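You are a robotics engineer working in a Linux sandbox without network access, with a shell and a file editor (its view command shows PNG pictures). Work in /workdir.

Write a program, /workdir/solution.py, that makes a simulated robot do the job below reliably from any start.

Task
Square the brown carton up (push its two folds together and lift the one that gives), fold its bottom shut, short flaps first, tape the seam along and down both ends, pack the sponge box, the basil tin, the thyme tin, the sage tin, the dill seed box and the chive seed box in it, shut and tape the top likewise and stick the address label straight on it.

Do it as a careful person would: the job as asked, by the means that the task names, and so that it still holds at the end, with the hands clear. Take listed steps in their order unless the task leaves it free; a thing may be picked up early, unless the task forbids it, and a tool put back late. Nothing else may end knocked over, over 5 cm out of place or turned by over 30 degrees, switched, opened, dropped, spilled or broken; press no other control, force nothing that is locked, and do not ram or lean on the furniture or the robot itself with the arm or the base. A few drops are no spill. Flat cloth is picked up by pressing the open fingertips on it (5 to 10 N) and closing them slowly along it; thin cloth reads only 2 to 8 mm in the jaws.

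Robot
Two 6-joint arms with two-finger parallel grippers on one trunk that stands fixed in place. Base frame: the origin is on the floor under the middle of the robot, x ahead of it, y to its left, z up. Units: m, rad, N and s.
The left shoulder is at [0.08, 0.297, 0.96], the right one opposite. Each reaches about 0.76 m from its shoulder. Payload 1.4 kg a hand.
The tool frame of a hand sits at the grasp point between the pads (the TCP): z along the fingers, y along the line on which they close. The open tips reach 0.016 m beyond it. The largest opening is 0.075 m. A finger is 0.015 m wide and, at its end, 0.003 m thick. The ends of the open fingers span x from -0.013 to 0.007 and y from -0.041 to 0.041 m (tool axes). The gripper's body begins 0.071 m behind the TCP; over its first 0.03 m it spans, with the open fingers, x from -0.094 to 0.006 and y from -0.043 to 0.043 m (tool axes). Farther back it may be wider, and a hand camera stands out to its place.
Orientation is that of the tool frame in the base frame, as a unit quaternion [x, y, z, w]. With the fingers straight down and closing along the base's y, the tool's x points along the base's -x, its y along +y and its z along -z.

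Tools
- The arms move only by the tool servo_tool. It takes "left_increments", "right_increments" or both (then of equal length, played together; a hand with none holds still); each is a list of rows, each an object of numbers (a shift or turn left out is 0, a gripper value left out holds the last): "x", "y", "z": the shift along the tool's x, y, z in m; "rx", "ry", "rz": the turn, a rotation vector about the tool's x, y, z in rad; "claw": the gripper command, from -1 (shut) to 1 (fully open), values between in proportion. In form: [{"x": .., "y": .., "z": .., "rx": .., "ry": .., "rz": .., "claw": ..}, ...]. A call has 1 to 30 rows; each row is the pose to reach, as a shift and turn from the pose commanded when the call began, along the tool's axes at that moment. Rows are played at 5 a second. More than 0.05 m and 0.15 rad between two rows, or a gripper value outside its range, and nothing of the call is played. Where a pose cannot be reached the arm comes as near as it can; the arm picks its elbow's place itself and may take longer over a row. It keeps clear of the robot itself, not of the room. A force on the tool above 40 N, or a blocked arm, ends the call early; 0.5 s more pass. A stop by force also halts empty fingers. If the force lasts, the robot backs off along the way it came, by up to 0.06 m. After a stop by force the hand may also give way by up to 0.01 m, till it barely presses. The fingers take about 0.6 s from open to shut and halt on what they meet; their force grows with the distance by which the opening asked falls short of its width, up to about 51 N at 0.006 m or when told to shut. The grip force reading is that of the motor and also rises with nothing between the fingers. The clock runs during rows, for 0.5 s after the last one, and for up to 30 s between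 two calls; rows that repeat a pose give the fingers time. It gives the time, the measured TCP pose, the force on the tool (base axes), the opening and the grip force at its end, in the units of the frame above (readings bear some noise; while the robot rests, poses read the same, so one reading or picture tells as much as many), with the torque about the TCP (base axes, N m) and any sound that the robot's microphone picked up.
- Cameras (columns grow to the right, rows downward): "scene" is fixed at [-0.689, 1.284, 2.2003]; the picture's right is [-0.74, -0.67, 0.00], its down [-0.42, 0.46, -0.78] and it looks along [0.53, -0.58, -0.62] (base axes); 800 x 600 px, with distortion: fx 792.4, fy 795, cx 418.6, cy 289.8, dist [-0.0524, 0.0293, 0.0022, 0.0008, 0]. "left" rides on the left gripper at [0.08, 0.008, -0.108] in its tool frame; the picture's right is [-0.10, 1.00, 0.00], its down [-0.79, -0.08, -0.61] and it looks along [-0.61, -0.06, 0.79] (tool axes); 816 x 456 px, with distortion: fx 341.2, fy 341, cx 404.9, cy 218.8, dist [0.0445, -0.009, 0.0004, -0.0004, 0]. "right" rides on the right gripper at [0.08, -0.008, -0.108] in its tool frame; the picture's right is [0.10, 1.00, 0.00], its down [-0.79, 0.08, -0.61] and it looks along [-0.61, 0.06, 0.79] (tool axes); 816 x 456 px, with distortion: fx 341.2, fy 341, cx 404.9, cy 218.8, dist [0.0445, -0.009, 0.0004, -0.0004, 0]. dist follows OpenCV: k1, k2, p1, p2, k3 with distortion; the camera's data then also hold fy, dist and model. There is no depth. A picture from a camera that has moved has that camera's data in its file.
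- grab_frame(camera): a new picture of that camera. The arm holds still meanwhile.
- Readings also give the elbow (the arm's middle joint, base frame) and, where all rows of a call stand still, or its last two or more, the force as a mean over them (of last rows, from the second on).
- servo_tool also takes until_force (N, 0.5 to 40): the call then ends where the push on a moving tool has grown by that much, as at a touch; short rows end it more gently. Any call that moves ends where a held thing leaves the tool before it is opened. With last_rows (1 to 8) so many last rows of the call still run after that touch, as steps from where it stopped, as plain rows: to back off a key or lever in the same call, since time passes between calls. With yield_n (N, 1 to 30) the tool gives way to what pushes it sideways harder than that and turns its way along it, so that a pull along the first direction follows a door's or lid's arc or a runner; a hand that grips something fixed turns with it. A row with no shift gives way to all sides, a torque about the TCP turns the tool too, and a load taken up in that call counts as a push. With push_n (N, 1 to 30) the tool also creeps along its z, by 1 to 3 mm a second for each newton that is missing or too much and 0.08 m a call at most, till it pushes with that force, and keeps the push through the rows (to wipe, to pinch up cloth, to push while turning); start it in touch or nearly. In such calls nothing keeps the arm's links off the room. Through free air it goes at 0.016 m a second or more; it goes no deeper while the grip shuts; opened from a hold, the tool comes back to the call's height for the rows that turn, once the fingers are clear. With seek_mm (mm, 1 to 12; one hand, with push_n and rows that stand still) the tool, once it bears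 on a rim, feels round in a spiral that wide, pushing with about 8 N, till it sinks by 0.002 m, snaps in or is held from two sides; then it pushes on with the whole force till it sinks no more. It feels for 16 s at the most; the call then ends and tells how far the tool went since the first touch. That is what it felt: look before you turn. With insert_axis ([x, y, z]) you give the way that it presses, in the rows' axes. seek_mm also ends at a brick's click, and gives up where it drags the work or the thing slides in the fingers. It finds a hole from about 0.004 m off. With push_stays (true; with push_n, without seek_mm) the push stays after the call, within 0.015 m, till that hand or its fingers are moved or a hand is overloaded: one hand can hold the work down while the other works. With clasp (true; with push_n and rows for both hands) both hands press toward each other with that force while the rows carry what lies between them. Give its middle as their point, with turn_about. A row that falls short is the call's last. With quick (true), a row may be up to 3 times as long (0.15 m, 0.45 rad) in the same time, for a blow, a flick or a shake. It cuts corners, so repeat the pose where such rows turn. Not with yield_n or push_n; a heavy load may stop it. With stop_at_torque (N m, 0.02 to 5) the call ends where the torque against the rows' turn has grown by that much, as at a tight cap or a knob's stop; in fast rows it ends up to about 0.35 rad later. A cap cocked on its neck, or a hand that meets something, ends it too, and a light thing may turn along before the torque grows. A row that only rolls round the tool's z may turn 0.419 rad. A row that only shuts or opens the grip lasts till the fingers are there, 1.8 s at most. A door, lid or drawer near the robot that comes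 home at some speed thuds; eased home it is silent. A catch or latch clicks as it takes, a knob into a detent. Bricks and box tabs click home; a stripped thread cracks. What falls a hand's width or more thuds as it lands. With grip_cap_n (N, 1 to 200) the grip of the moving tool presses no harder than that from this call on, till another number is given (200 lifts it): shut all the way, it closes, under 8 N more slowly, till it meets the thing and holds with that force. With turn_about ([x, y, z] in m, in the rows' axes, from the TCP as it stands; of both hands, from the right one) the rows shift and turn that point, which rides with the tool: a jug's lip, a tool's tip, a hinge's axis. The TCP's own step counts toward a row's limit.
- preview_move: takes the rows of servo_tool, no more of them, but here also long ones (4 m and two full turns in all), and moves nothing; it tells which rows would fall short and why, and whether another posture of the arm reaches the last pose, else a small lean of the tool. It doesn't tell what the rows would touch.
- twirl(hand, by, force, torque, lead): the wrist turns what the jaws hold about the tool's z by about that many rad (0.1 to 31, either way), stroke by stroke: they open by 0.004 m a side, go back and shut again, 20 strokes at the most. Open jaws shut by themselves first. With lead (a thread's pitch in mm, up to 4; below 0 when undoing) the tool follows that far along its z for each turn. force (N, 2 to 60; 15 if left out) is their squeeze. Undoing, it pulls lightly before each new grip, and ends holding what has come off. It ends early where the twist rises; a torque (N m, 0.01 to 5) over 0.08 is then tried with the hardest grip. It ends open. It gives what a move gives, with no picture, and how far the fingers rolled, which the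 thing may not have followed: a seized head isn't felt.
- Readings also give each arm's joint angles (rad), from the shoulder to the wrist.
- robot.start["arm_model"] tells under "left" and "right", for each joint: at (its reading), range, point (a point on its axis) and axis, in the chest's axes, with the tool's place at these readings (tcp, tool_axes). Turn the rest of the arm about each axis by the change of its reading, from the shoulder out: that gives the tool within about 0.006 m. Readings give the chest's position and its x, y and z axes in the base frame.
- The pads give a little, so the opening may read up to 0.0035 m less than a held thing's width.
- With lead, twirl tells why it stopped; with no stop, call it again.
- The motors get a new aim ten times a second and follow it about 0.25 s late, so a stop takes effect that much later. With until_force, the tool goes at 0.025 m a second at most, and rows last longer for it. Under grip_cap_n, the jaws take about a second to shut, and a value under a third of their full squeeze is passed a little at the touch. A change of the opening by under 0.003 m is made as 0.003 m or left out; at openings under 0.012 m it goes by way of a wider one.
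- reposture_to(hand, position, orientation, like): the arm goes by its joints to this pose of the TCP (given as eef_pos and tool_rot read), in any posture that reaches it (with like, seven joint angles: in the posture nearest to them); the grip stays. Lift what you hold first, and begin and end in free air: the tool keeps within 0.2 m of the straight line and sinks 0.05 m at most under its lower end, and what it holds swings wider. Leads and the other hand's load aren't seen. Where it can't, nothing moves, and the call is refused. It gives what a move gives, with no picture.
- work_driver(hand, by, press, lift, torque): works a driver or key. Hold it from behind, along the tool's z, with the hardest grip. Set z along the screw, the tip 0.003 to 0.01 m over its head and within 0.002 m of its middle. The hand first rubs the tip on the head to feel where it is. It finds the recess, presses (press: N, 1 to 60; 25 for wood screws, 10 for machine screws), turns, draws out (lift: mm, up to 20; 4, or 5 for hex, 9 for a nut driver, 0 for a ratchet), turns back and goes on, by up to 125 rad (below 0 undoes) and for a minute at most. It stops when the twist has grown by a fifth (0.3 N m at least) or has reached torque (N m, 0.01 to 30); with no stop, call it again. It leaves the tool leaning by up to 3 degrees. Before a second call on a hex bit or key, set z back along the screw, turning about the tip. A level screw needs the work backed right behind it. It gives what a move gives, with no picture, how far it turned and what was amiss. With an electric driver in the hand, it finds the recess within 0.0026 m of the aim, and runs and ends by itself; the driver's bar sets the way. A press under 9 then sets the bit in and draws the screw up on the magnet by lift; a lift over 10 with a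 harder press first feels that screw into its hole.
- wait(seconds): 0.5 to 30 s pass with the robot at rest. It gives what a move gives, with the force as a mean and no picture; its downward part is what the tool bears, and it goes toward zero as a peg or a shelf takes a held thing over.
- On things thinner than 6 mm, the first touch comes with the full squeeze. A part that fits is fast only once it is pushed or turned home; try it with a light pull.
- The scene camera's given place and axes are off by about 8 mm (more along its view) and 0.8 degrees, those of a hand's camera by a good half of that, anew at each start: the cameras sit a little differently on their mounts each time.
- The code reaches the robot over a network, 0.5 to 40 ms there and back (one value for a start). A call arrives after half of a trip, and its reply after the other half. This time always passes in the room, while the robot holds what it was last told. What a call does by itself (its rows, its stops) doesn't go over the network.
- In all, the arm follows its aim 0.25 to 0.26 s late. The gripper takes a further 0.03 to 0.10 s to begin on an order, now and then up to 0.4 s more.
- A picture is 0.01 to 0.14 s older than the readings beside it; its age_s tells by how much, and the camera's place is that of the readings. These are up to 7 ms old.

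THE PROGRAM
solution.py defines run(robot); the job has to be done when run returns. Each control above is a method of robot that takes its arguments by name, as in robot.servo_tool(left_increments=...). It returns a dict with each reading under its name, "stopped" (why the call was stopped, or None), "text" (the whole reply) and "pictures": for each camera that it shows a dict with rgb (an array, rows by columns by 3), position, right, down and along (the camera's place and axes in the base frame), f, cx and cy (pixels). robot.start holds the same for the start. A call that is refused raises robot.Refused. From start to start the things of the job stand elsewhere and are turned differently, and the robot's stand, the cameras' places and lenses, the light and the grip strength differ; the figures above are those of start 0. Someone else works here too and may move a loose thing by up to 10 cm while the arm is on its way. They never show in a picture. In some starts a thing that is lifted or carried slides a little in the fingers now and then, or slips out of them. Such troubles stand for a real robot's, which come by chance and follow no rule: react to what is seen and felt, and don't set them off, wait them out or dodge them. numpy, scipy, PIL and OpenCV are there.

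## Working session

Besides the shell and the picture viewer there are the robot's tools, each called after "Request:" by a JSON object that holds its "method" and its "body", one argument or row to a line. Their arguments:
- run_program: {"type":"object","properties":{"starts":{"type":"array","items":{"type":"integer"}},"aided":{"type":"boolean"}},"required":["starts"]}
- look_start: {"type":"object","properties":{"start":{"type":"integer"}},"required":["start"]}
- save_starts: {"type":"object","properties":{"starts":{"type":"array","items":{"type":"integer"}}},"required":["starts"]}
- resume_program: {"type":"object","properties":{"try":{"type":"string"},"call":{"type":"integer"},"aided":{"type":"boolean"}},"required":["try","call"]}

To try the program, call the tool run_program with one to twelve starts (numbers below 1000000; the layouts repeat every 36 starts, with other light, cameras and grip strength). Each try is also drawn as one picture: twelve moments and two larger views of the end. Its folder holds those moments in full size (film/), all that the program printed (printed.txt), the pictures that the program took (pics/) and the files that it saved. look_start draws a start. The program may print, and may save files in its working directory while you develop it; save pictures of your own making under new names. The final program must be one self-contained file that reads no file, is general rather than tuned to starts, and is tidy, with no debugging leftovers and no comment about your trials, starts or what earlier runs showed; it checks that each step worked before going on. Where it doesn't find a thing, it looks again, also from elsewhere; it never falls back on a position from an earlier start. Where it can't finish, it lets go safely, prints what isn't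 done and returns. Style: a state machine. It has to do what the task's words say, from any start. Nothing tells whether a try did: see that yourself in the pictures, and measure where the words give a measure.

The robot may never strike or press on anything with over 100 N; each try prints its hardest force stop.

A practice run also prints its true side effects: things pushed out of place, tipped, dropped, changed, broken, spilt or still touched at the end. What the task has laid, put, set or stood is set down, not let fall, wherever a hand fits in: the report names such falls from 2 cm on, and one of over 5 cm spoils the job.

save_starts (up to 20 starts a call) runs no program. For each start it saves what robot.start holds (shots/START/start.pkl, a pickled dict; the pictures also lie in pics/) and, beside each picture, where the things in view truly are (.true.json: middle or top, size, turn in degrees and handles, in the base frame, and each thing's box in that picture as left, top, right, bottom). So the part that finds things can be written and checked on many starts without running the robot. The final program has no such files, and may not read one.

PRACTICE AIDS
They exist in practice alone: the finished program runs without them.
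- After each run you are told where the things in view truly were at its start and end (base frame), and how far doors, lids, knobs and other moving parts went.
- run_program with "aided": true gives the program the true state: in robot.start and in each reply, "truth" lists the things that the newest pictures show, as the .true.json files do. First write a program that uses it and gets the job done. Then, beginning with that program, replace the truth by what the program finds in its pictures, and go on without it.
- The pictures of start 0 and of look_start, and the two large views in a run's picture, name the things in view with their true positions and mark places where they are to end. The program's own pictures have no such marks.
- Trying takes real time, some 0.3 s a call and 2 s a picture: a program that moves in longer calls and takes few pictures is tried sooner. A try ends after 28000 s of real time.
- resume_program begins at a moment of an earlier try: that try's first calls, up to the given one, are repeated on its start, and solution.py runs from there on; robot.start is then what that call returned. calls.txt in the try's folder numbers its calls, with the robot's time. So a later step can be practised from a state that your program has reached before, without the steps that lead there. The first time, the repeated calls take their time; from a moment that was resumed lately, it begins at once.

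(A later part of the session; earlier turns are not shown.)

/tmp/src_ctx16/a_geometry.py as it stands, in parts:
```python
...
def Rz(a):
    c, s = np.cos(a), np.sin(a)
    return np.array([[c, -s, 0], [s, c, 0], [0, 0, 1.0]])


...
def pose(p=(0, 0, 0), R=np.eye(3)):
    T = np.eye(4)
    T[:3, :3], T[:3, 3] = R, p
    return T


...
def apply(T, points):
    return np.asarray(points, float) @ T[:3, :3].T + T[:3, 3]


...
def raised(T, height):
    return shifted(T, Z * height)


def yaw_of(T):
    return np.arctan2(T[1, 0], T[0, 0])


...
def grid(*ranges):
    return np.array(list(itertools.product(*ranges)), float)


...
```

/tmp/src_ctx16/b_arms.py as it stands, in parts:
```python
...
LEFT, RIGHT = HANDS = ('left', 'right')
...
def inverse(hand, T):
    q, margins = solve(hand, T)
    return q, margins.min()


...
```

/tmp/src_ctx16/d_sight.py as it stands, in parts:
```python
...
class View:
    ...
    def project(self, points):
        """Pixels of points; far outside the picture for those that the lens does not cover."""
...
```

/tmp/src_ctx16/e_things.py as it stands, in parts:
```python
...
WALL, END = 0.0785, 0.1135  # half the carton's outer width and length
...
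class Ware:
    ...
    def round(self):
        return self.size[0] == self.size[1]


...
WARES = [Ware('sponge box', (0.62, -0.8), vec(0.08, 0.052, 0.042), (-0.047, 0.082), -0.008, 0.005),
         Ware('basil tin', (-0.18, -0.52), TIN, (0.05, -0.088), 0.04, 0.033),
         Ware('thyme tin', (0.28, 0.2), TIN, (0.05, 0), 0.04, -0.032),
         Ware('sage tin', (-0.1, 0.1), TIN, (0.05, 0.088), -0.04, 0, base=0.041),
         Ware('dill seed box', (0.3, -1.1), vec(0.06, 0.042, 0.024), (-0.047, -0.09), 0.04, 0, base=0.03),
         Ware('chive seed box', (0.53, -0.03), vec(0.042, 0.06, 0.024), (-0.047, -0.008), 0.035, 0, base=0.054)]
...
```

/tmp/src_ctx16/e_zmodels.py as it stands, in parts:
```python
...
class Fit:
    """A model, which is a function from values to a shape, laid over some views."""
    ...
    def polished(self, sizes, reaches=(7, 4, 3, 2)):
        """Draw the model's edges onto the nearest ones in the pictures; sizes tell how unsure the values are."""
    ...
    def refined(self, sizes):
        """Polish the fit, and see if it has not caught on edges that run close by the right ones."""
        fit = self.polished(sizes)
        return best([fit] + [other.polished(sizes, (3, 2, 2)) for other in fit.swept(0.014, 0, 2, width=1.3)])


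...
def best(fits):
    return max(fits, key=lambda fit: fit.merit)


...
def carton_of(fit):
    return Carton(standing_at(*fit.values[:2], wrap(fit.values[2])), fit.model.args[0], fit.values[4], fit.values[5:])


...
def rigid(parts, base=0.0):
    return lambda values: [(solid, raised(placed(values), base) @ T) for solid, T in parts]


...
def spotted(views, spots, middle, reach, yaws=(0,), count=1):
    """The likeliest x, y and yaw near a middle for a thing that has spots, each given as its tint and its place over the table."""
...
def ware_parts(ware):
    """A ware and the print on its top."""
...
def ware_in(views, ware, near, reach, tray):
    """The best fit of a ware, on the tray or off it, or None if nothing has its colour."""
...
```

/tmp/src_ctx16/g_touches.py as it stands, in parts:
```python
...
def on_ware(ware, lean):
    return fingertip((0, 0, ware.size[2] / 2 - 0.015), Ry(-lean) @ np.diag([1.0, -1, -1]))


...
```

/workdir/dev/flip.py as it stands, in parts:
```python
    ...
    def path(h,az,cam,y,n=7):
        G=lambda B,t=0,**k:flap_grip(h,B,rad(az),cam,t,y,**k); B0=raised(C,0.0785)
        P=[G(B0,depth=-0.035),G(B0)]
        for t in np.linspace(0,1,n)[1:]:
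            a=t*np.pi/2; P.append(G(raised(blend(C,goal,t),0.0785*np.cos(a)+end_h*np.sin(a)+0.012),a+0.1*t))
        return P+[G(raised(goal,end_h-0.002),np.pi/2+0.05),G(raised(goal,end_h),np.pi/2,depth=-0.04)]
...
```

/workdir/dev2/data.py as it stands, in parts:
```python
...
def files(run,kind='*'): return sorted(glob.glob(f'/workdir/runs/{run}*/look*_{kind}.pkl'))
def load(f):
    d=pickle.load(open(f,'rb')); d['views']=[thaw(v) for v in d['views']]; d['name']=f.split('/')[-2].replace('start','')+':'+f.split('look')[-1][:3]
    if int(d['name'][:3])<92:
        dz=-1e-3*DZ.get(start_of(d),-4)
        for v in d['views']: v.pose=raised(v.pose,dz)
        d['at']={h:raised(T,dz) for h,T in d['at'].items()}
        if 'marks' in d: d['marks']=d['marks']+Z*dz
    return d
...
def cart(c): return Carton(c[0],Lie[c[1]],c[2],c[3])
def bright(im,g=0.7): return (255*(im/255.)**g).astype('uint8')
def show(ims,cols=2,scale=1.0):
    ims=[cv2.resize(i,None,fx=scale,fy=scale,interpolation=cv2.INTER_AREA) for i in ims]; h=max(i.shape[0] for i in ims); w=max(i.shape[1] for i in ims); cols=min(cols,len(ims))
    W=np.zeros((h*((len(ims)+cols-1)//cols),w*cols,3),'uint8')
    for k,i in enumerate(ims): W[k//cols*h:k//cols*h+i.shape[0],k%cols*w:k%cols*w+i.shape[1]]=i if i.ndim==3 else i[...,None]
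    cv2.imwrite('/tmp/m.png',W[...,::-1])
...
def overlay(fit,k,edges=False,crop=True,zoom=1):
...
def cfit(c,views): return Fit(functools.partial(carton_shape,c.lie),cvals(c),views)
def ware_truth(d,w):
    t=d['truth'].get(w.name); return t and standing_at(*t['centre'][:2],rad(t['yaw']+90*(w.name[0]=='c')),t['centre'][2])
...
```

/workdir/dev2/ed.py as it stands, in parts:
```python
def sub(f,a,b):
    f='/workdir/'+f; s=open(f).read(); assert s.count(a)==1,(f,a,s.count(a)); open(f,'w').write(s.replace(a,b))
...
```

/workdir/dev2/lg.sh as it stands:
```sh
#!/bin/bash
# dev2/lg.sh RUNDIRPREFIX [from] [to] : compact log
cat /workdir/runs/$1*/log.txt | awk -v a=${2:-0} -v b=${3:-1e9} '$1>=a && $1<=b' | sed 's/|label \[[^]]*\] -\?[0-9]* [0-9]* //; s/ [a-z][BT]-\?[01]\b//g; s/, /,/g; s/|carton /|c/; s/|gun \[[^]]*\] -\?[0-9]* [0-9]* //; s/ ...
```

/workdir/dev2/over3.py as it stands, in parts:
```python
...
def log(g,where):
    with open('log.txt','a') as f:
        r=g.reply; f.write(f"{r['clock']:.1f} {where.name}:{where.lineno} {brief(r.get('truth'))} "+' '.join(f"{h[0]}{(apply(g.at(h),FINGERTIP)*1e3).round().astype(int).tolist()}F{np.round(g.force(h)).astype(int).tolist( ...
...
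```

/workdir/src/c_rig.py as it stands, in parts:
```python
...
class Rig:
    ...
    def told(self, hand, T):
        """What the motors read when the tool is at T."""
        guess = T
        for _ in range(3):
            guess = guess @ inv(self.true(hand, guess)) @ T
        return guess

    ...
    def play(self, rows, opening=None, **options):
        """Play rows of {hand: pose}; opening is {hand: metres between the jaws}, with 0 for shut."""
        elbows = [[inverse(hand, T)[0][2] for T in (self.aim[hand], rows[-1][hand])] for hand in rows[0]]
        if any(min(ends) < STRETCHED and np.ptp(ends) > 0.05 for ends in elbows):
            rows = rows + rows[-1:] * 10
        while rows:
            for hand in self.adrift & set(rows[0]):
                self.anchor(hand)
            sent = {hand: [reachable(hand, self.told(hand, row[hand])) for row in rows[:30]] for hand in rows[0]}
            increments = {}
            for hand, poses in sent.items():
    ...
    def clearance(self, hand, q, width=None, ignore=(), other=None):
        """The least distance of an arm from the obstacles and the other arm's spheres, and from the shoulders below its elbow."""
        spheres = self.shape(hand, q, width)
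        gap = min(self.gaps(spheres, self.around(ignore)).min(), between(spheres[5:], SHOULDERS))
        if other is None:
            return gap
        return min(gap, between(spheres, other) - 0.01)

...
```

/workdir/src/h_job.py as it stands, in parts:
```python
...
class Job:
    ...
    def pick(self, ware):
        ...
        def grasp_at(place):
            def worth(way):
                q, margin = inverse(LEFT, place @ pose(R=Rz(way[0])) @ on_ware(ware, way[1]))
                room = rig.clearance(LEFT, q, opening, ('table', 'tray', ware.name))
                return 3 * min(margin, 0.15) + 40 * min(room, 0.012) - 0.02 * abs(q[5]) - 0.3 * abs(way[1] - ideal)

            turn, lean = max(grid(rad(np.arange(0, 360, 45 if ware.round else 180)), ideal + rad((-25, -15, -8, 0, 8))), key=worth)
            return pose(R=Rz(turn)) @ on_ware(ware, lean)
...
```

```bash
cd /workdir; cat > /tmp/w1.py <<'EOF'
from data import *
ims=[]
for n in (48,49,50,51):
    d=load(f'/workdir/runs/099_start1/look{n:03d}_ware.pkl'); w=[w for w in WARES if w.name==d['args'][0]][0]; last=d['wares0'][w.name]
    t=ware_truth(d,w)
    print(n,spotted(d['views'],[(w.tint,Z*(0.009+0.7*w.size[2]))],last[:2,3],0.13,count=2),t[:3,3])
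    fit=ware_in(d['views'],w,last[:2,3],0.13,d['tray']); print(fit.values,fit.share,fit.merit,fit.extent)
    tr=best(Fit(rigid(ware_parts(w),0.009),(*t[:2,3],yaw_of(t)+a,0),d['views']).refined((0.005,0.005,0.1,0.002)) for a in (0,np.pi)); print(' true',tr.values,tr.share,tr.merit,tr.extent)
    ims+=[overlay(fit,0,crop=False)]
show(ims,2,0.8)
EOF
dev2/py /tmp/w1.py
```

```text
48 [array([0.5131, 0.2378, 0.    ])] [0.555 0.265 0.761]
[ 0.5193  0.2573  4.6019 -0.0058] 0.4160127646490692 253.86794896795357 947.3789340482579
 true [ 0.559   0.2595  1.4691 -0.0008] 0.14438889863545534 -15.122497137465189 872.3538184174911
49 [array([0.5913, 0.2533, 0.    ])] [0.555 0.265 0.761]
[0.6072 0.2747 4.5957 0.0072] 0.4534022525546124 190.00243830183217 590.4410574219276
 true [0.5521 0.2523 4.6594 0.0025] 0.1544781370694351 -6.875670349137579 940.5815054493598
50 [array([0.5512, 0.2907, 0.    ])] [0.555 0.265 0.761]
[ 0.5562  0.2641  4.6069 -0.0013] 0.48156131604343444 250.10534995962794 725.4664572220063
 true [ 0.5562  0.2641  4.607  -0.0015] 0.4846807010087282 252.458912923327 725.2585784298237
51 [array([0.5482, 0.2801, 0.    ])] [0.555 0.265 0.761]
[ 0.561   0.2689  4.6068 -0.0001] 0.6841978053698272 481.9255359811008 870.7070334355051
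 true [ 0.561   0.2689  4.6073 -0.    ] 0.6840789510510977 481.8336825320596 870.741223822276
```

View /tmp/m.png

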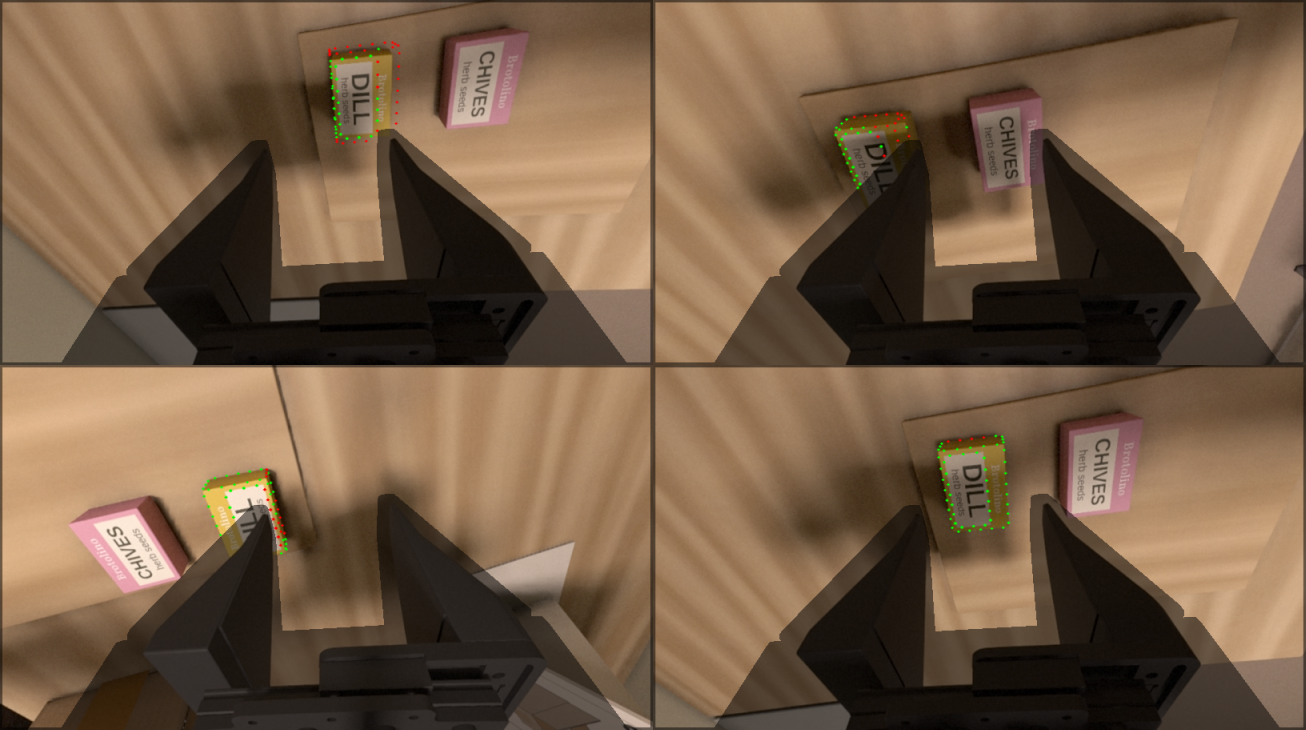

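```bash
cd /workdir; cat > /tmp/w2.py <<'EOF'
from data import *
for f in files('099_start1','ware')+files('099_start4','ware'):
    d=pickle.load(open(f,'rb')); v=d['views'][0]; print(f[-22:],round(d['clock'],1),d['args'][0][:5],v['q'].round(2))
EOF
dev2/py /tmp/w2.py; dev2/lg.sh 099_start1 1045 1080 200; grep -n "^10[4-7][0-9]\.\| 10[4-7][0-9]\.[0-9]" runs/099_start1/calls.txt | head -30
```

```text
tart1/look034_ware.pkl 858.8 spong [ 0.24  0.41  1.89  0.93  1.68 -1.3 ]
tart1/look035_ware.pkl 861.6 spong [ 0.25  0.46  1.94  0.83  1.68 -1.3 ]
tart1/look037_ware.pkl 916.2 basil [ 0.05  1.11  0.76  1.33  1.86 -1.53]
tart1/look038_ware.pkl 918.6 basil [ 0.06  1.14  0.81  1.24  1.86 -1.54]
tart1/look040_ware.pkl 961.7 thyme [-0.16  0.75  1.32  1.    1.52 -0.18]
tart1/look041_ware.pkl 964.3 thyme [-0.16  0.79  1.38  0.91  1.52 -0.18]
tart1/look043_ware.pkl 1008.8 sage  [-0.19  0.63  1.57  1.08  1.57 -0.2 ]
tart1/look044_ware.pkl 1011.0 sage  [-0.18  0.68  1.61  1.    1.57 -0.2 ]
tart1/look045_ware.pkl 1013.7 sage  [-0.02  0.56  1.69  1.04  1.56 -0.04]
tart1/look046_ware.pkl 1016.1 sage  [-0.02  0.61  1.74  0.94  1.56 -0.04]
tart1/look048_ware.pkl 1057.8 dill  [-0.06  1.22  0.52  1.5   1.46  1.45]
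tart1/look049_ware.pkl 1060.5 dill  [-0.04  0.95  1.03  1.22  1.46  1.46]
tart1/look050_ware.pkl 1067.8 dill  [ 0.14  1.23  0.5   1.28  1.65 -1.54]
tart1/look051_ware.pkl 1075.4 dill  [-0.05  1.24  0.47  1.5   1.47  1.44]
tart1/look052_ware.pkl 1077.9 dill  [-0.06  1.29  0.48  1.44  1.47  1.44]
tart1/look054_ware.pkl 1124.5 chive [0.06 1.   0.93 1.35 1.55 0.04]
tart1/look055_ware.pkl 1127.0 chive [0.06 1.03 0.99 1.26 1.55 0.04]
tart4/look037_ware.pkl 881.3 spong [-0.31  0.61  1.55  1.    1.45  1.26]
tart4/look038_ware.pkl 884.2 spong [-0.32  0.66  1.6   0.91  1.44  1.25]
tart4/look040_ware.pkl 941.2 basil [-0.45  1.27  0.5   1.22  1.13  1.88]
tart4/look041_ware.pkl 943.5 basil [-0.45  1.32  0.5   1.17  1.13  1.88]
tart4/look043_ware.pkl 998.5 thyme [-0.3   1.09  0.68  1.23  1.52 -0.34]
tart4/look044_ware.pkl 1003.1 thyme [-0.3   1.1   0.79  1.12  1.52 -0.34]
tart4/look046_ware.pkl 1050.4 sage  [-0.43  0.92  1.05  1.24  1.54  0.3 ]
tart4/look047_ware.pkl 1052.8 sage  [-0.43  0.94  1.12  1.15  1.54  0.3 ]
tart4/look049_ware.pkl 1099.8 dill  [ 0.06  1.28  0.42  1.3   1.79 -1.62]
tart4/look050_ware.pkl 1104.7 dill  [ 0.06  1.31  0.47  1.25  1.79 -1.62]
tart4/look052_ware.pkl 1155.0 chive [-0.11  1.08  0.74  1.24  1.55 -0.14]
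tart4/look053_ware.pkl 1157.5 chive [-0.1   1.1   0.82  1.14  1.55 -0.14]
1049.3 look:1315 bW92 lW88 rB90 rW88 |c[0.425,0.008,0.792] -97 90 l[277,163,978]F[0,0,1]w75 r[264,-124,983]F[1,1,0]w75
1050.8 look:1315 bW92 lW88 rB90 rW88 |c[0.425,0.008,0.792] -97 90 l[277,163,978]F[-1,-1,0]w75 r[265,-126,982]F[-4,2,0]w75
1050.8 # carton n2 share 0.45 cpu 4 UPRIGHT [0.347 0.013] yaw -7 open 87 [-3. -5.  2. -1.] dz 1 vs guess [0,-1,0] ERR [-2,-1,0]  88 [-1. -1.  1.  0.] 
1050.8 # STATE pack 0
1057.8 pick:2225 bW92 rW88 |c[0.425,0.008,0.792] -97 90 l[547,265,813]F[10,2,0]w64 r[266,-126,983]F[-2,2,0]w75
1057.8 # ware n1 share 0.42 cpu 1 dill seed box moved [-12,33,-1] ERR [-12,35] 1 
1060.5 pick:2225 lB90 lW88 rW88 |c[0.425,0.008,0.792] -97 90 l[523,258,819]F[-8,0,0]w64 r[266,-126,983]F[-1,1,1]w75
1060.5 # ware n1 share 0.45 cpu 1 dill seed box moved [27,-85,0] ERR [16,-51] 0 
1067.8 pick:2225 bW92 rB90 rW88 |c[0.425,0.008,0.792] -97 90 l[610,276,819]F[-10,2,0]w64 r[266,-126,983]F[-2,1,1]w75
1067.8 # ware n1 share 0.48 cpu 1 dill seed box moved [-16,49,1] ERR [-1,-1] 1 
1075.4 pick:2225 bW92 lW88 rW88 |c[0.425,0.008,0.792] -97 90 l[556,265,816]F[-2,-1,-1]w64 r[266,-126,983]F[0,1,-1]w75
1075.4 # ware n1 share 0.68 cpu 1 dill seed box moved [5,-4,0] ERR [5,-6] 1 
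1077.9 pick:2225 bW92 lW88 rW88 |c[0.425,0.008,0.792] -97 90 l[560,269,788]F[-11,-1,0]w64 r[266,-126,983]F[0,1,0]w75
1077.9 # ware n1 share 0.72 cpu 1 dill seed box moved [0,0,0] ERR [4,-5] 1 
398:398 1046.1 s servo_tool
399:399 1049.3 s servo_tool
400:400 1050.8 s servo_tool
401:401 1050.9 s grab_frame
402:402 1050.9 s grab_frame
403:403 1057.8 s servo_tool
404:404 1057.8 s grab_frame
405:405 1060.5 s servo_tool
406:406 1060.5 s grab_frame
407:407 1067.8 s servo_tool
408:408 1067.9 s grab_frame
409:409 1075.4 s servo_tool
410:410 1075.4 s grab_frame
411:411 1077.9 s servo_tool
412:412 1077.9 s grab_frame
```

```bash
cd /workdir; cat > /tmp/e2.py <<'EOF'
import sys; sys.path.insert(0,'dev2')
from ed import *
sub('src/c_rig.py',"elbows = [[inverse(hand, T)[0][2] for T in","elbows = [[inverse(hand, self.told(hand, T))[0][2] for T in")
sub('src/h_job.py','''                q, margin = inverse(LEFT, place @ pose(R=Rz(way[0])) @ on_ware(ware, way[1]))
                room = rig.clearance(LEFT, q, opening, ('table', 'tray', ware.name))
                return 3 * min(margin, 0.15) + 40 * min(room, 0.012) - 0.02 * abs(q[5]) - 0.3 * abs(way[1] - ideal)
''','''                q, margin = inverse(LEFT, place @ pose(R=Rz(way[0])) @ on_ware(ware, way[1]))
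                room = rig.clearance(LEFT, q, opening, ('table', 'tray', ware.name))
                ease = 3 * min(margin, 0.15) + 0.2 * min(q[2], 1) - 0.02 * abs(q[5])
                return ease + 40 * min(room, 0.012) - 0.3 * abs(way[1] - ideal)
''')
EOF
python3 /tmp/e2.py; grep -h "# ends" runs/099*/log.txt | cut -c1-330; cat > /tmp/w3.py <<'EOF'
from data import *
ims=[]
for f in files('099','ends'):
    d=load(f); c=cart(d['carton']); B=c.crease
    for side in (1,-1):
        v=[v for v in d['views'] if v.hand==(LEFT if side>0 else RIGHT)][-1]
        xs=np.arange(-0.085,0.085,0.0007); zs=np.arange(0.05,-0.09,-0.0007)
        Zs,Xs=np.meshgrid(zs,xs,indexing='ij'); P=np.stack([Xs,side*(END-np.maximum(Zs,0)),np.minimum(Zs,0)+0.003*(Zs>0)],-1)
        im=bright(cv2.remap(v.rgb,v.project(apply(B,P.reshape(-1,3))).reshape(*Zs.shape,2).astype('float32'),None,cv2.INTER_CUBIC)).copy()
        cv2.putText(im,d['name'][4:]+' %+d'%side,(3,12),0,0.45,(255,255,255)); ims.append(im)
show(ims,4)
EOF
dev2/py /tmp/w3.py
```

```text
708.1 # ends n2 share 0.58 cpu 3 BOTTOM_UP [ 0.414 -0.03 ] yaw 1 open 88 [90. 90. 90. 90.] dz 1 vs guess [0, 0, 0] ERR [1, 0, 1]  88 [90. 91. 90. 93.] bare False [[0.36, 0.39, 0.33, 0.32, 0.27], [0.76, 0.75, 0.79, 0.78, 0.86]] 
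1648.5 # ends n2 share 0.63 cpu 3 UPRIGHT [ 0.43  -0.059] yaw 11 open 89 [90. 90. 90. 90.] dz -1 vs guess [0, 0, 0] ERR [-1, 0, 1]  88 [90. 90. 90. 90.] bare False [[0.02, 0.11, 0.18, 0.19, 0.58], [0.87, 0.87, 0.82, 0.81, 0.77]] 
746.6 # ends n2 share 0.56 cpu 3 BOTTOM_UP [ 0.413 -0.03 ] yaw 1 open 88 [90. 90. 90. 90.] dz 1 vs guess [1, -2, 0] ERR [0, -1, 0]  87 [90. 92. 90. 94.] bare False [[0.47, 0.57, 0.5, 0.41, 0.33], [0.01, 0.31, 0.81, 0.75, 0.74]] 
1602.1 # ends n2 share 0.55 cpu 3 UPRIGHT [ 0.43  -0.061] yaw 10 open 87 [90. 90. 90. 90.] dz 1 vs guess [1, 0, 0] ERR [-4, 0, 0]  87 [nan 92. 90. 90.] bare False [[0.21, 0.17, 0.21, 0.05, 0.07], [-0.01, 0.15, 0.86, 0.82, 0.86]] 
705.5 # ends n2 share 0.55 cpu 3 BOTTOM_UP [ 0.414 -0.03 ] yaw 1 open 87 [90. 90. 90. 90.] dz 1 vs guess [0, 0, 0] ERR [1, 1, 0]  88 [90. 90. 90. 93.] bare False [[0.32, 0.33, 0.27, 0.23, 0.2], [0.75, 0.67, 0.74, 0.74, 0.82]] 
```

View /tmp/m.png

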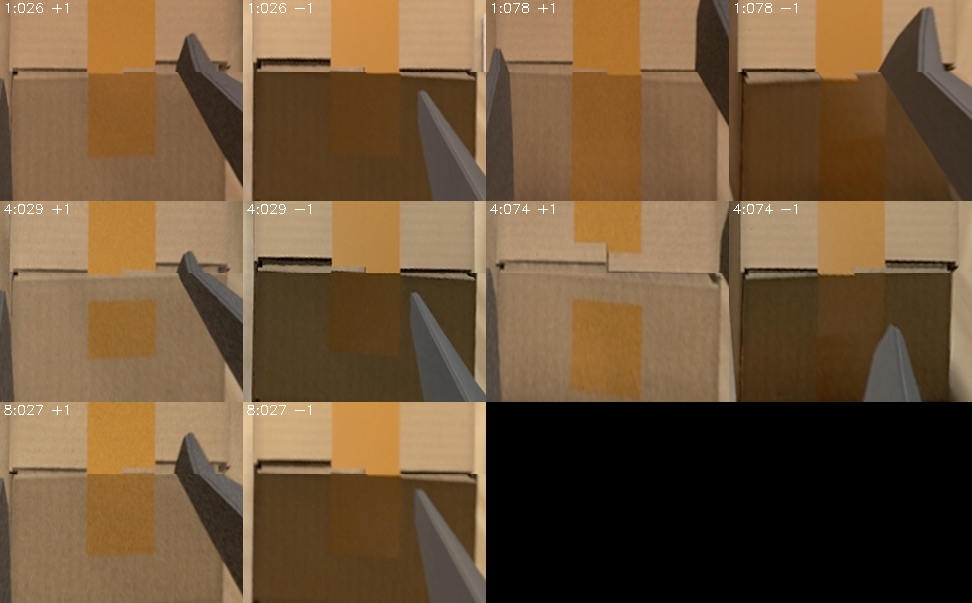

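```bash
cd /workdir; for s in 1 4 8; do echo == $s; grep "lay_tape\|# hold" runs/099_start$s/log.txt | sed -E 's/^([0-9.]+) lay_tape:([0-9]+).* (R\[.*)$/\1 \2 \3/' | grep -v "|" | awk '{l=$0; gsub(/, /,",",l); print l}' | awk -v s=$s 'BEGIN{ORS=" ; "} /hold/{print "\n"$0"\n"; next} {print $2,$3}' ; echo; done; grep -n "def lay_tape" solution.py; grep -n "def on_seam" -B2 -A12 src/g_touches.py
```

```text
== 1

555.3 # hold n2 share 0.63 cpu 2 [-4.4 -4.  -0.2  0.2] 
 ; 2135 R[-1,-158,-58]L-1f[-2,4,-3] ; 2136 R[-1,-158,-58]L-1f[-1,1,-3] ; 2138 R[-5,-117,-65]L-1f[0,-6,-7] ; 2139 R[-6,-118,-20]L-1f[0,-7,-7] ; 2139 R[-6,-118,-13]L-1f[3,-9,-5] ; 2140 R[-3,-127,-4]L-0f[-2,2,-6] ; 2141 R[-2,-128,20]L-0f[0,0,-7] ; 2142 R[0,-104,22]L-0f[2,-3,-3] ; 2142 R[-2,-101,17]L-0f[1,-1,-3] ; 2144 R[-2,-99,10]L-1f[0,-1,8] ; 2145 R[2,-60,11]L1f[1,-4,5] ; 2146 R[2,-60,11]L1f[1,-3,6] ; 2147 R[2,-59,11]L1f[1,-3,4] ; 2148 R[1,-59,10]L1f[0,-2,4] ; 2149 R[-2,24,10]L27f[0,-2,4] ; 2150 R[-6,92,10]L54f[-1,-3,4] ; 2150 R[-7,100,10]L54f[-3,-4,3] ; 2151 R[-1,116,12]L52f[-4,-3,-4] ; 2152 R[-1,143,9]L52f[-3,-4,-4] ; 2152 R[0,138,12]L52f[0,1,-7] ; 2153 R[1,150,-24]L52f[0,0,-2] ; 2154 R[-1,136,-29]L52f[0,2,-5] ; 2157 R[-2,123,-27]L52f[1,8,-2] ; 2157 R[-1,123,-57]L51f[0,6,0] ; 2159 R[-1,122,-56]L40f[2,9,-6] ; 2159 R[2,124,-53]L33f[2,10,-3] ; 2161 R[1,159,-43]L39f[-2,-3,-4] ; 2162 R[1,159,-43]L39f[-3,-1,-4] ; 2163 R[-3,-79,46]L-1f[-3,4,-5] ; 
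1501.5 # hold n2 share 0.51 cpu 2 [-3.4 -4.2 -0.6 -0.5] 
 ; 2135 R[-2,-159,-57]L-1f[1,0,-1] ; 2136 R[-3,-158,-58]L-1f[0,1,-1] ; 2138 R[-5,-118,-65]L-1f[1,-8,-3] ; 2139 R[-5,-118,-19]L-1f[0,-7,-7] ; 2139 R[-5,-119,-14]L-1f[3,-10,-7] ; 2140 R[-3,-127,-4]L-0f[-1,0,-7] ; 2141 R[-2,-128,19]L-0f[3,-2,-6] ; 2142 R[-3,-101,18]L-1f[3,-4,-4] ; 2144 R[-3,-97,8]L-1f[-3,2,4] ; 2145 R[0,-60,9]L1f[2,-3,4] ; 2146 R[0,-59,9]L0f[2,-3,5] ; 2147 R[0,-59,9]L0f[2,-3,3] ; 2148 R[0,-59,9]L0f[2,-2,4] ; 2149 R[-4,24,9]L27f[1,-2,6] ; 2150 R[-7,93,8]L54f[-3,-4,5] ; 2150 R[-7,100,9]L54f[-3,-4,3] ; 2151 R[-1,115,12]L52f[-4,-3,-3] ; 2152 R[0,144,11]L51f[-3,-2,-2] ; 2152 R[-1,136,11]L51f[3,3,-6] ; 2153 R[-1,149,-26]L52f[0,0,-2] ; 2154 R[-3,134,-31]L52f[4,2,-7] ; 2154 R[0,134,-29]L52f[-1,0,-7] ; 2157 R[0,125,-28]L52f[-1,9,-2] ; 2157 R[2,126,-57]L51f[-3,5,0] ; 2159 R[3,125,-55]L40f[3,7,-7] ; 2159 R[4,127,-55]L33f[-1,7,-4] ; 2161 R[-1,157,-45]L39f[0,0,-2] ; 2162 R[-1,157,-45]L39f[0,0,-3] ; 2163 R[-3,-80,47]L-0f[-3,5,-5] ; 
== 4

596.5 # hold n2 share 0.55 cpu 2 [-3.9 -1.1  0.3 -0.7] 
 ; 2135 R[-2,-157,-57]L-1f[1,1,-1] ; 2135 R[0,-159,-56]L-1f[-1,2,-3] ; 2136 R[0,-159,-56]L-1f[-2,2,-3] ; 2138 R[-3,-118,-64]L-1f[2,-9,-5] ; 2139 R[-4,-119,-19]L-1f[0,-6,-7] ; 2139 R[-4,-119,-13]L-1f[1,-8,-8] ; 2140 R[-1,-127,-2]L-1f[-1,2,-3] ; 2141 R[1,-128,20]L-1f[1,-1,-7] ; 2142 R[1,-104,22]L-0f[2,-3,-3] ; 2142 R[-3,-102,17]L-1f[2,-2,-3] ; 2144 R[1,-101,11]L-1f[-1,-1,8] ; 2145 R[3,-64,12]L1f[3,-3,4] ; 2146 R[3,-64,12]L1f[3,-3,6] ; 2147 R[3,-63,12]L1f[2,-3,5] ; 2148 R[3,-63,12]L1f[2,-3,4] ; 2149 R[1,21,12]L27f[3,-2,2] ; 2150 R[-4,91,12]L54f[-2,-3,3] ; 2150 R[-4,99,12]L55f[-3,-3,4] ; 2151 R[0,112,15]L53f[-1,-2,-5] ; 2152 R[1,142,11]L52f[-3,-4,-4] ; 2152 R[0,138,12]L52f[2,3,-4] ; 2153 R[0,151,-25]L52f[1,-1,-2] ; 2154 R[-2,135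,-30]L52f[2,2,-4] ; 2157 R[-4,123,-30]L52f[-1,6,-5] ; 2157 R[-3,123,-59]L52f[-1,6,0] ; 2159 R[-1,123,-58]L40f[2,8,-5] ; 2159 R[4,124,-52]L33f[2,9,-2] ; 2161 R[-1,160,-43]L39f[-2,-2,-6] ; 2162 R[-1,160,-43]L39f[-1,-1,-4] ; 2163 R[-2,-79,48]L-0f[-1,3,-5] ; 
1449.8 # hold n2 share 0.54 cpu 2 [-3.6 -3.2 -0.4  0. ] 
 ; 2135 R[-4,-156,-57]L-1f[1,0,-2] ; 2135 R[0,-159,-56]L-1f[-1,2,-3] ; 2136 R[0,-159,-56]L-1f[-1,0,-2] ; 2138 R[-2,-117,-63]L-1f[1,-9,-5] ; 2139 R[-2,-118,-18]L-0f[1,-6,-7] ; 2139 R[-2,-118,-13]L-0f[2,-6,-7] ; 2140 R[1,-129,-3]L-0f[-2,3,-4] ; 2141 R[2,-132,21]L-0f[1,0,-6] ; 2141 R[0,-127,17]L-1f[3,-3,-5] ; 2142 R[0,-104,18]L-0f[3,-4,-3] ; 2144 R[2,-103,14]L-0f[-3,-1,9] ; 2145 R[7,-63,15]L1f[1,-2,5] ; 2146 R[7,-63,15]L1f[2,-3,4] ; 2147 R[7,-63,15]L1f[0,-2,5] ; 2148 R[7,-63,15]L1f[1,-2,4] ; 2149 R[4,21,15]L27f[0,-1,6] ; 2150 R[-3,92,13]L54f[-3,-2,5] ; 2150 R[-3,100,13]L54f[-2,-3,4] ; 2151 R[1,112,17]L53f[1,0,-7] ; 2152 R[2,144,11]L52f[-3,-2,-2] ; 2152 R[-1,137,12]L52f[2,3,-7] ; 2153 R[-1,150,-26]L52f[1,0,-1] ; 2154 R[-3,137,-30]L52f[0,1,-1] ; 2154 R[0,135,-30]L51f[-1,1,-6] ; 2157 R[-1,128,-30]L51f[-1,9,-2] ; 2157 R[2,129,-59]L51f[-2,4,-1] ; 2159 R[3,128,-57]L40f[-1,7,-5] ; 2159 R[8,129,-51]L33f[0,10,-3] ; 2161 R[0,160,-42]L39f[-3,-2,-4] ; 2162 R[0,160,-42]L39f[-1,-2,-3] ; 2163 R[-4,-78,45]L-1f[-3,3,-5] ; 
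== 8

546.2 # hold n2 share 0.49 cpu 2 [-3.4 -4.2 -0.6  0.6] 
 ; 2135 R[-1,-158,-56]L-1f[1,-1,-1] ; 2136 R[-2,-158,-57]L-1f[1,1,-2] ; 2138 R[-5,-117,-64]L-1f[-1,-8,-2] ; 2139 R[-5,-117,-18]L-2f[-2,-3,-8] ; 2139 R[-5,-117,-14]L-1f[0,-7,-6] ; 2140 R[-3,-126,-4]L-0f[1,-1,-5] ; 2141 R[-1,-127,19]L-0f[1,0,-6] ; 2142 R[-2,-102,18]L-1f[3,-4,-3] ; 2144 R[-2,-97,10]L-1f[-1,-1,6] ; 2145 R[1,-59,10]L1f[1,-4,5] ; 2146 R[1,-58,11]L0f[-1,1,4] ; 2147 R[1,-58,11]L0f[0,-1,4] ; 2148 R[1,-58,11]L0f[0,0,4] ; 2149 R[-3,26,9]L27f[1,-2,4] ; 2150 R[-7,94,9]L54f[-2,-3,4] ; 2150 R[-7,100,10]L54f[-2,-3,1] ; 2151 R[0,113,13]L52f[2,0,-4] ; 2152 R[-1,141,10]L52f[-4,-4,-5] ; 2152 R[0,138,13]L52f[-1,1,-8] ; 2153 R[1,151,-25]L52f[1,-1,-2] ; 2154 R[-1,135,-29]L52f[3,3,-4] ; 2157 R[-3,122,-28]L52f[0,4,-2] ; 2157 R[-3,121,-57]L52f[-1,7,0] ; 2159 R[-1,121,-56]L40f[1,8,-5] ; 2159 R[2,123,-54]L33f[0,9,-4] ; 2161 R[-1,158,-42]L39f[-3,-5,-4] ; 2162 R[-1,159,-42]L39f[-2,-2,-4] ; 2163 R[-2,-78,47]L-1f[-3,4,-8] ; 
2113:    def lay_tape(self, B):
107-
108-
109:def on_seam(along, height, lean=0.0):
110-    """The tape gun with its roller so far along the seam and over the top, leaning forward by some degrees."""
111-    return pose((0, along, 0.003 + height), Rx(-rad(lean)) @ np.column_stack([-Z, -Y, -X])) @ pose(-ROLLER)
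112-
113-
114-# The right tool in the gun's frame: for moving it about, and for taping with its nose down.
115-CARRYING_HOLDS = [pose((-0.068, -0.017, 0), Ry(-lean) @ DOWN) for lean in (0.55, 0.4, 0.25, 0.1)]
116-TAPING_HOLD = pose((-0.045, -0.017, 0), DOWN @ Rz(np.pi))
117-
118-
119-def bearing(G, hold, force=NO_FORCE):
120-    """The right hand's command for having the gun at G, with its roller exerting a force."""
121-    T, back = G @ hold, inv(hold)
```

```bash
cd /workdir; cat > /tmp/w4.py <<'EOF'
from data import *
for f in files('099','ends'):
    d=load(f); c=cart(d['carton']); fit=cfit(c,d['views'][-2:]).polished([0.002,0.002,0.01,0.002,0.01]+[1e-6]*4); c=carton_of(fit); B=raised(c.crease,fit.values[3])
    for side in (1,-1):
        v=[v for v in d['views'] if v.hand==(LEFT if side>0 else RIGHT)][-1]
        L=np.log(cv2.blur(v.rgb,(3,3)).astype('float32')+5)
        def tone(x,zs): p=v.project(apply(B,grid([x],[side*END],zs))); return cv2.remap(L,p[None].astype('float32'),None,cv2.INTER_LINEAR)[0]
        zs=(-0.008,-0.012,-0.016,-0.026,-0.034)
        t=np.mean([tone(x,zs) for x in (0.004,0.01)],0); a,b=tone(-0.05,zs),tone(0.043,zs)
        print(d['name'][4:],side,'rg',(t[:,0]-t[:,1]-(a[:,0]-a[:,1])).round(2),(t[:,0]-t[:,1]-(b[:,0]-b[:,1])).round(2),'rb',(t[:,0]-t[:,2]-(a[:,0]-a[:,2])).round(2),(t[:,0]-t[:,2]-(b[:,0]-b[:,2])).round(2))
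EOF
dev2/py /tmp/w4.py; dev2/lg.sh 099_start6 185 300 190 | cut -c1-200 | head -60
```

```text
1:026 1 rg [0.23 0.22 0.21 0.22 0.23] [0.23 0.22 0.21 0.21 0.2 ] rb [0.77 0.77 0.76 0.77 0.79] [0.78 0.77 0.75 0.75 0.74]
1:026 -1 rg [0.15 0.15 0.14 0.13 0.1 ] [0.13 0.14 0.41 0.41 0.4 ] rb [0.41 0.31 0.34 0.39 0.32] [0.32 0.32 1.17 1.26 1.22]
1:078 1 rg [0.22 0.19 0.21 0.22 0.22] [0.22 0.2  0.2  0.21 0.2 ] rb [0.86 0.84 0.83 0.81 0.75] [0.84 0.86 0.79 0.8  0.75]
1:078 -1 rg [0.07 0.04 0.05 0.05 0.05] [0.27 0.22 0.25 0.26 0.2 ] rb [0.14 0.01 0.09 0.06 0.1 ] [0.79 0.7  0.76 0.81 0.63]
4:029 1 rg [0.   0.01 0.01 0.21 0.21] [-0.    0.02 -0.    0.19  0.19] rb [-0.01  0.    0.02  0.83  0.8 ] [-0.02  0.05 -0.04  0.78  0.75]
4:029 -1 rg [0.17 0.16 0.16 0.14 0.17] [0.14 0.14 0.16 0.44 0.47] rb [0.43 0.46 0.43 0.48 0.5 ] [0.37 0.4  0.39 1.37 1.4 ]
4:074 1 rg [-0.   -0.    0.01  0.21  0.2 ] [0.02 0.01 0.02 0.23 0.19] rb [0.01 0.01 0.02 0.85 0.82] [0.07 0.03 0.01 0.85 0.81]
4:074 -1 rg [0.09 0.09 0.08 0.05 0.07] [0.11 0.11 0.1  0.08 0.09] rb [0.17 0.13 0.16 0.12 0.08] [0.3  0.22 0.22 0.16 0.17]
8:027 1 rg [0.23 0.21 0.19 0.22 0.22] [0.21 0.24 0.2  0.19 0.2 ] rb [0.78 0.76 0.74 0.74 0.79] [0.76 0.84 0.74 0.66 0.76]
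8:027 -1 rg [0.13 0.15 0.12 0.12 0.12] [0.11 0.12 0.35 0.44 0.41] rb [0.32 0.34 0.28 0.28 0.28] [0.25 0.31 1.05 1.25 1.2 ]
189.9 look:1315 lW2 |c[0.433,0.125,0.742] -88 0 l[358,186,889]F[0,0,2]w75 r[329,-331,970]F[0,0,-1]w75
194.3 look:1315 bW178 lW2 |c[0.433,0.125,0.742] -88 0 l[358,186,889]F[1,0,2]w75 r[365,-91,890]F[-2,0,2]w75
194.3 # carton n2 share 0.56 cpu 3 TUBE [0.428 0.126] yaw 2 open 2 [-0. -0. -0.  0.] dz 2 vs guess [-3,1,0] ERR [-5,1,0]  2 [0. 0. 0. 0.] 
202.2 open_up:1909 lW2 rW2 |c[0.433,0.125,0.742] -88 0 l[414,248,790]F[-3,-1,1]w0 r[365,-91,890]F[-1,0,2]w75
206.4 open_up:1909 bW178 lW2 rW2 |c[0.433,0.125,0.742] -88 0 l[414,248,790]F[-2,0,2]w0 r[431,-148,797]F[-2,-1,2]w0
206.4 # confirm n2 share 0.00 cpu 2  
210.8 feel_table:1902 bW178 lW2 rW2 |c[0.433,0.125,0.742] -88 0 l[412,252,738]F[-1,2,9]w0 r[428,-149,738]F[-1,-1,7]w0
212.4 open_up:1916 bW178 lW2 rW2 |c[0.433,0.125,0.742] -88 0 l[414,241,739]F[-1,1,2]w0 r[427,-140,743]F[4,1,-1]w0
214.1 open_up:1917 bW178 lW2 rW2 |c[0.434,0.126,0.742] -87 0 l[414,235,739]F[1,2,3]w0 r[428,-133,744]F[2,-2,-1]w0
215.6 open_up:1919 bW178 lW2 rW2 |c[0.434,0.126,0.742] -87 0 l[413,234,739]F[2,8,3]w0 r[429,-132,744]F[-1,-10,-1]w0
218.4 break_open:1941 bW175 lW5 rW5 |c[0.436,0.127,0.742] -87 0 l[413,231,739]F[-3,15,5]w0 r[433,-127,753]F[1,-17,-2]w0
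220.9 break_open:1944 bW154 lW26 rW26 |c[0.437,0.126,0.742] -87 0 l[413,231,739]F[-5,16,2]w0 r[432,-114,805]F[0,-19,4]w0
225.9 open_up:1924 bW123 lW57 rW57 |c[0.441,0.005,0.772] -88 13 l[418,113,743]F[-3,3,0]w0 r[429,-142,885]F[4,-2,0]w0
228.1 open_up:1931 bW126 lW54 rW54 |c[0.445,0.011,0.782] -86 20 l[419,116,741]F[-3,2,-1]w0 r[427,-119,882]F[-4,-2,1]w0
232.0 open_up:1932 bW162 rW18 |c[0.437,0.128,0.742] -88 0 l[408,359,942]F[-4,-1,-3]w0 r[427,-119,882]F[-1,-1,1]w0
238.4 open_up:1933 bW162 lW18 rW18 |c[0.437,0.128,0.742] -88 0 l[408,359,942]F[-4,-2,0]w0 r[418,20,810]F[1,-1,0]w0
243.9 open_up:1934 bW162 rW18 |c[0.437,0.128,0.742] -88 0 l[408,359,942]F[-2,-1,0]w0 r[432,-175,930]F[-2,1,-3]w0
243.9 # STATE square 1
247.9 look:1315 bW162 lW18 rW18 |c[0.437,0.128,0.742] -88 0 l[359,139,965]F[2,2,-1]w75 r[432,-175,931]F[1,1,-1]w0
251.5 look:1315 bW162 lW18 rW18 |c[0.437,0.128,0.742] -88 0 l[359,139,965]F[1,3,0]w75 r[363,-143,966]F[3,-2,-2]w75
275.0 look:1315 bW162 rW18 |c[0.437,0.128,0.742] -88 0 l[301,51,1019]F[-2,-3,1]w75 r[363,-143,966]F[1,-1,-1]w75
277.3 look:1315 bW162 lW18 rW18 |c[0.437,0.128,0.742] -88 0 l[301,51,1019]F[0,-2,1]w75 r[333,-100,1022]F[2,-2,0]w75
291.2 look:1315 bW162 lW18 rW18 |c[0.437,0.128,0.742] -88 0 l[345,217,994]F[0,-1,0]w75 r[333,-100,1022]F[2,-1,0]w75
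293.1 look:1315 bW162 lW18 |c[0.437,0.128,0.742] -88 0 l[345,217,994]F[0,-2,1]w75 r[333,-141,1047]F[-3,2,-2]w75
293.1 # carton n6 share 0.58 cpu 20 TUBE [0.436 0.129] yaw 2 open 19 [-0. -0. -0.  0.] dz 1 vs guess [8,123,-1] ERR [-1,1,0]  18 [0. 0. 0. 0.] 
```

```bash
cd /workdir; grep -n "def at_ends" -A12 src/g_touches.py; for s in 1 4 6 8; do grep -A12 "shove" runs/099_start$s/log.txt | grep "# carton" | sed -E 's/n[0-9] share [0-9.]+ cpu [0-9]+//; s/\[-?[0-9]+\. .*dz//; s/ERR.*//' | sed "s/^/$s /"; done
```

```text
56:def at_ends(gap=0.0, force=0.0, height=-0.022):
57-    """The closed fingertips on the two short walls."""
58-    return {hand: (fingertip((0, side * (END + 0.003 + gap), height), leaning(hand, rad(30), 0.3 * side - 0.4)),
59-                   -Y * side * force) for hand, side in SIDE.items()}
60-
61-
62-def on_short_flaps(angle, force=0.0, gap=0.0):
63-    touches, lean = {}, rad(np.interp(deg(angle), (0, 90, 140, 160), (30, 15, 0, -4)))
64-    for hand, side in SIDE.items():
65-        out, along = vec(0, side * np.cos(angle), np.sin(angle)), vec(0, -side * np.sin(angle), np.cos(angle))
66-        radius = np.interp(deg(angle), (90, 170), (0.052, 0.044))
67-        p = vec(-0.032, side * (END - BOARD / 2), 0) + along * radius + out * (0.005 + gap)
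68-        touches[hand] = fingertip(p, leaning(hand, lean)), -out * force
1 518.2 # carton  BOTTOM_UP [ 0.4   -0.091] yaw 48 open 87  1 vs guess [1, -2, 0] 
1 700.1 # carton  BOTTOM_UP [ 0.413 -0.03 ] yaw 1 open 87  0 vs guess [3, 0, 1] 
1 830.5 # carton  UPRIGHT [0.354 0.031] yaw -5 open 88  4 vs guess [4, 2, 0] 
1 1199.0 # carton  UPRIGHT [ 0.361 -0.122] yaw 21 open 88  -1 vs guess [-18, 5, 1] 
1 1306.6 # carton  UPRIGHT [ 0.379 -0.12 ] yaw 17 open 88  1 vs guess [-1, 0, -3] 
1 1350.8 # carton  UPRIGHT [ 0.379 -0.119] yaw 17 open 87  0 vs guess [0, 1, 0] 
1 1469.5 # carton  UPRIGHT [ 0.426 -0.065] yaw 46 open 88  4 vs guess [-5, -2, -2] 
1 1641.1 # carton  UPRIGHT [ 0.43  -0.058] yaw 11 open 89  -1 vs guess [2, 1, 1] 
4 382.9 # carton  BOTTOM_UP [ 0.381 -0.095] yaw 13 open 85  2 vs guess [0, -5, 3] 
4 429.2 # carton  BOTTOM_UP [ 0.379 -0.093] yaw 14 open 88  2 vs guess [-1, 2, 1] 
4 562.8 # carton  BOTTOM_UP [ 0.398 -0.063] yaw 48 open 88  4 vs guess [-2, -2, 0] 
4 738.4 # carton  BOTTOM_UP [ 0.412 -0.028] yaw 1 open 87  2 vs guess [2, 2, 1] 
4 860.8 # carton  UPRIGHT [0.36  0.044] yaw -7 open 87  2 vs guess [-2, 2, -2] 
4 1224.0 # carton  UPRIGHT [ 0.411 -0.06 ] yaw 16 open 87  2 vs guess [1, -1, -4] 
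4 1263.2 # carton  UPRIGHT [ 0.41  -0.059] yaw 16 open 88  0 vs guess [-1, 1, 1] 
4 1417.2 # carton  UPRIGHT [ 0.427 -0.063] yaw 45 open 87  3 vs guess [-3, -1, -3] 
4 1593.7 # carton  UPRIGHT [ 0.429 -0.061] yaw 10 open 88  1 vs guess [1, -1, 0] 
8 511.9 # carton  BOTTOM_UP [ 0.395 -0.096] yaw 50 open 88  3 vs guess [-7, -2, 2] 
8 697.8 # carton  BOTTOM_UP [ 0.414 -0.03 ] yaw 1 open 87  1 vs guess [4, 0, 1] 
8 824.8 # carton  UPRIGHT [0.353 0.034] yaw -7 open 87  2 vs guess [3, 4, -2] 
8 1175.6 # carton  UPRIGHT [ 0.369 -0.124] yaw 21 open 87  3 vs guess [-11, 0, 1] 
8 1228.4 # carton  UPRIGHT [ 0.355 -0.131] yaw 28 open 86  2 vs guess [-16, -1, 7] 
8 1273.4 # carton  UPRIGHT [ 0.378 -0.12 ] yaw 18 open 87  2 vs guess [-1, 1, -2] 
8 1323.2 # carton  UPRIGHT [ 0.379 -0.12 ] yaw 17 open 87  2 vs guess [1, -1, 0] 
```

```bash
cd /workdir; for r in runs/09[1-7]*; do [ -f $r/log.txt ] && grep -c " R\[" $r/log.txt | sed "s|^|$r |"; done; for r in runs/09[456]*; do echo == $r; grep " R\[" $r/log.txt | sed -E 's/^([0-9.]+) ([a-z_]+):([0-9]+).* (R\[.*)$/\3 \4/; s/, /,/g' | tr '\n' ';' | cut -c1-1500; echo; done
```

```text
runs/091_start16 0
runs/091_start18 33
runs/091_start19 39
runs/091_start3 36
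runs/092_start3 0
runs/093_start3 0
runs/094_start18 5
runs/095_start18 20
runs/096_start18 9
runs/097_start18 12
== runs/094_start18
2194 R[1,130,-11]L52f[-1,0,0];2195 R[1,127,-10]L52f[-1,6,-2];2196 R[5,125,-9]L52f[-1,7,4];2196 R[10,125,-9]L53f[-2,7,6];2196 R[14,125,-10]L54f[-1,9,8];

== runs/095_start18
2197 R[1,133,-10]L52f[0,2,-6];2198 R[1,123,-8]L51f[4,8,0];2199 R[14,119,-10]L55f[-2,9,7];2200 R[8,126,-13]L57f[-1,0,7];2197 R[-1,133,-14]L52f[0,1,-8];2198 R[-6,118,-12]L52f[0,7,-1];2199 R[-5,119,-40]L52f[0,6,0];2200 R[-3,140,-43]L52f[-3,-4,-2];2197 R[-2,136,-18]L59f[1,0,-8];2198 R[-7,119,-12]L61f[1,9,-5];2199 R[-5,119,-38]L61f[-1,5,1];2200 R[-1,140,-44]L60f[3,2,-7];2197 R[-1,133,-24]L52f[0,1,-7];2198 R[-5,119,-23]L53f[3,7,-4];2199 R[-5,119,-39]L53f[0,6,-1];2200 R[-2,141,-43]L52f[-2,-2,-2];2197 R[-2,134,-16]L51f[1,0,-7];2198 R[-6,119,-12]L53f[1,9,-3];2199 R[-5,119,-39]L53f[0,6,-1];2200 R[-2,141,-43]L52f[-1,-1,-8];

== runs/096_start18
2196 R[0,131,-11]L53f[-2,0,-1];2196 R[3,130,-12]L53f[-1,1,3];2198 R[6,123,-9]L53f[1,13,2];2198 R[15,122,-10]L55f[0,11,8];2198 R[25,123,-13]L58f[-1,13,12];2199 R[31,121,-9]L44f[1,9,10];2199 R[35,119,-6]L36f[1,8,11];2200 R[0,155,-41]L40f[-2,-3,-5];2200 R[0,165,30]L44f[0,-1,-8];
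```

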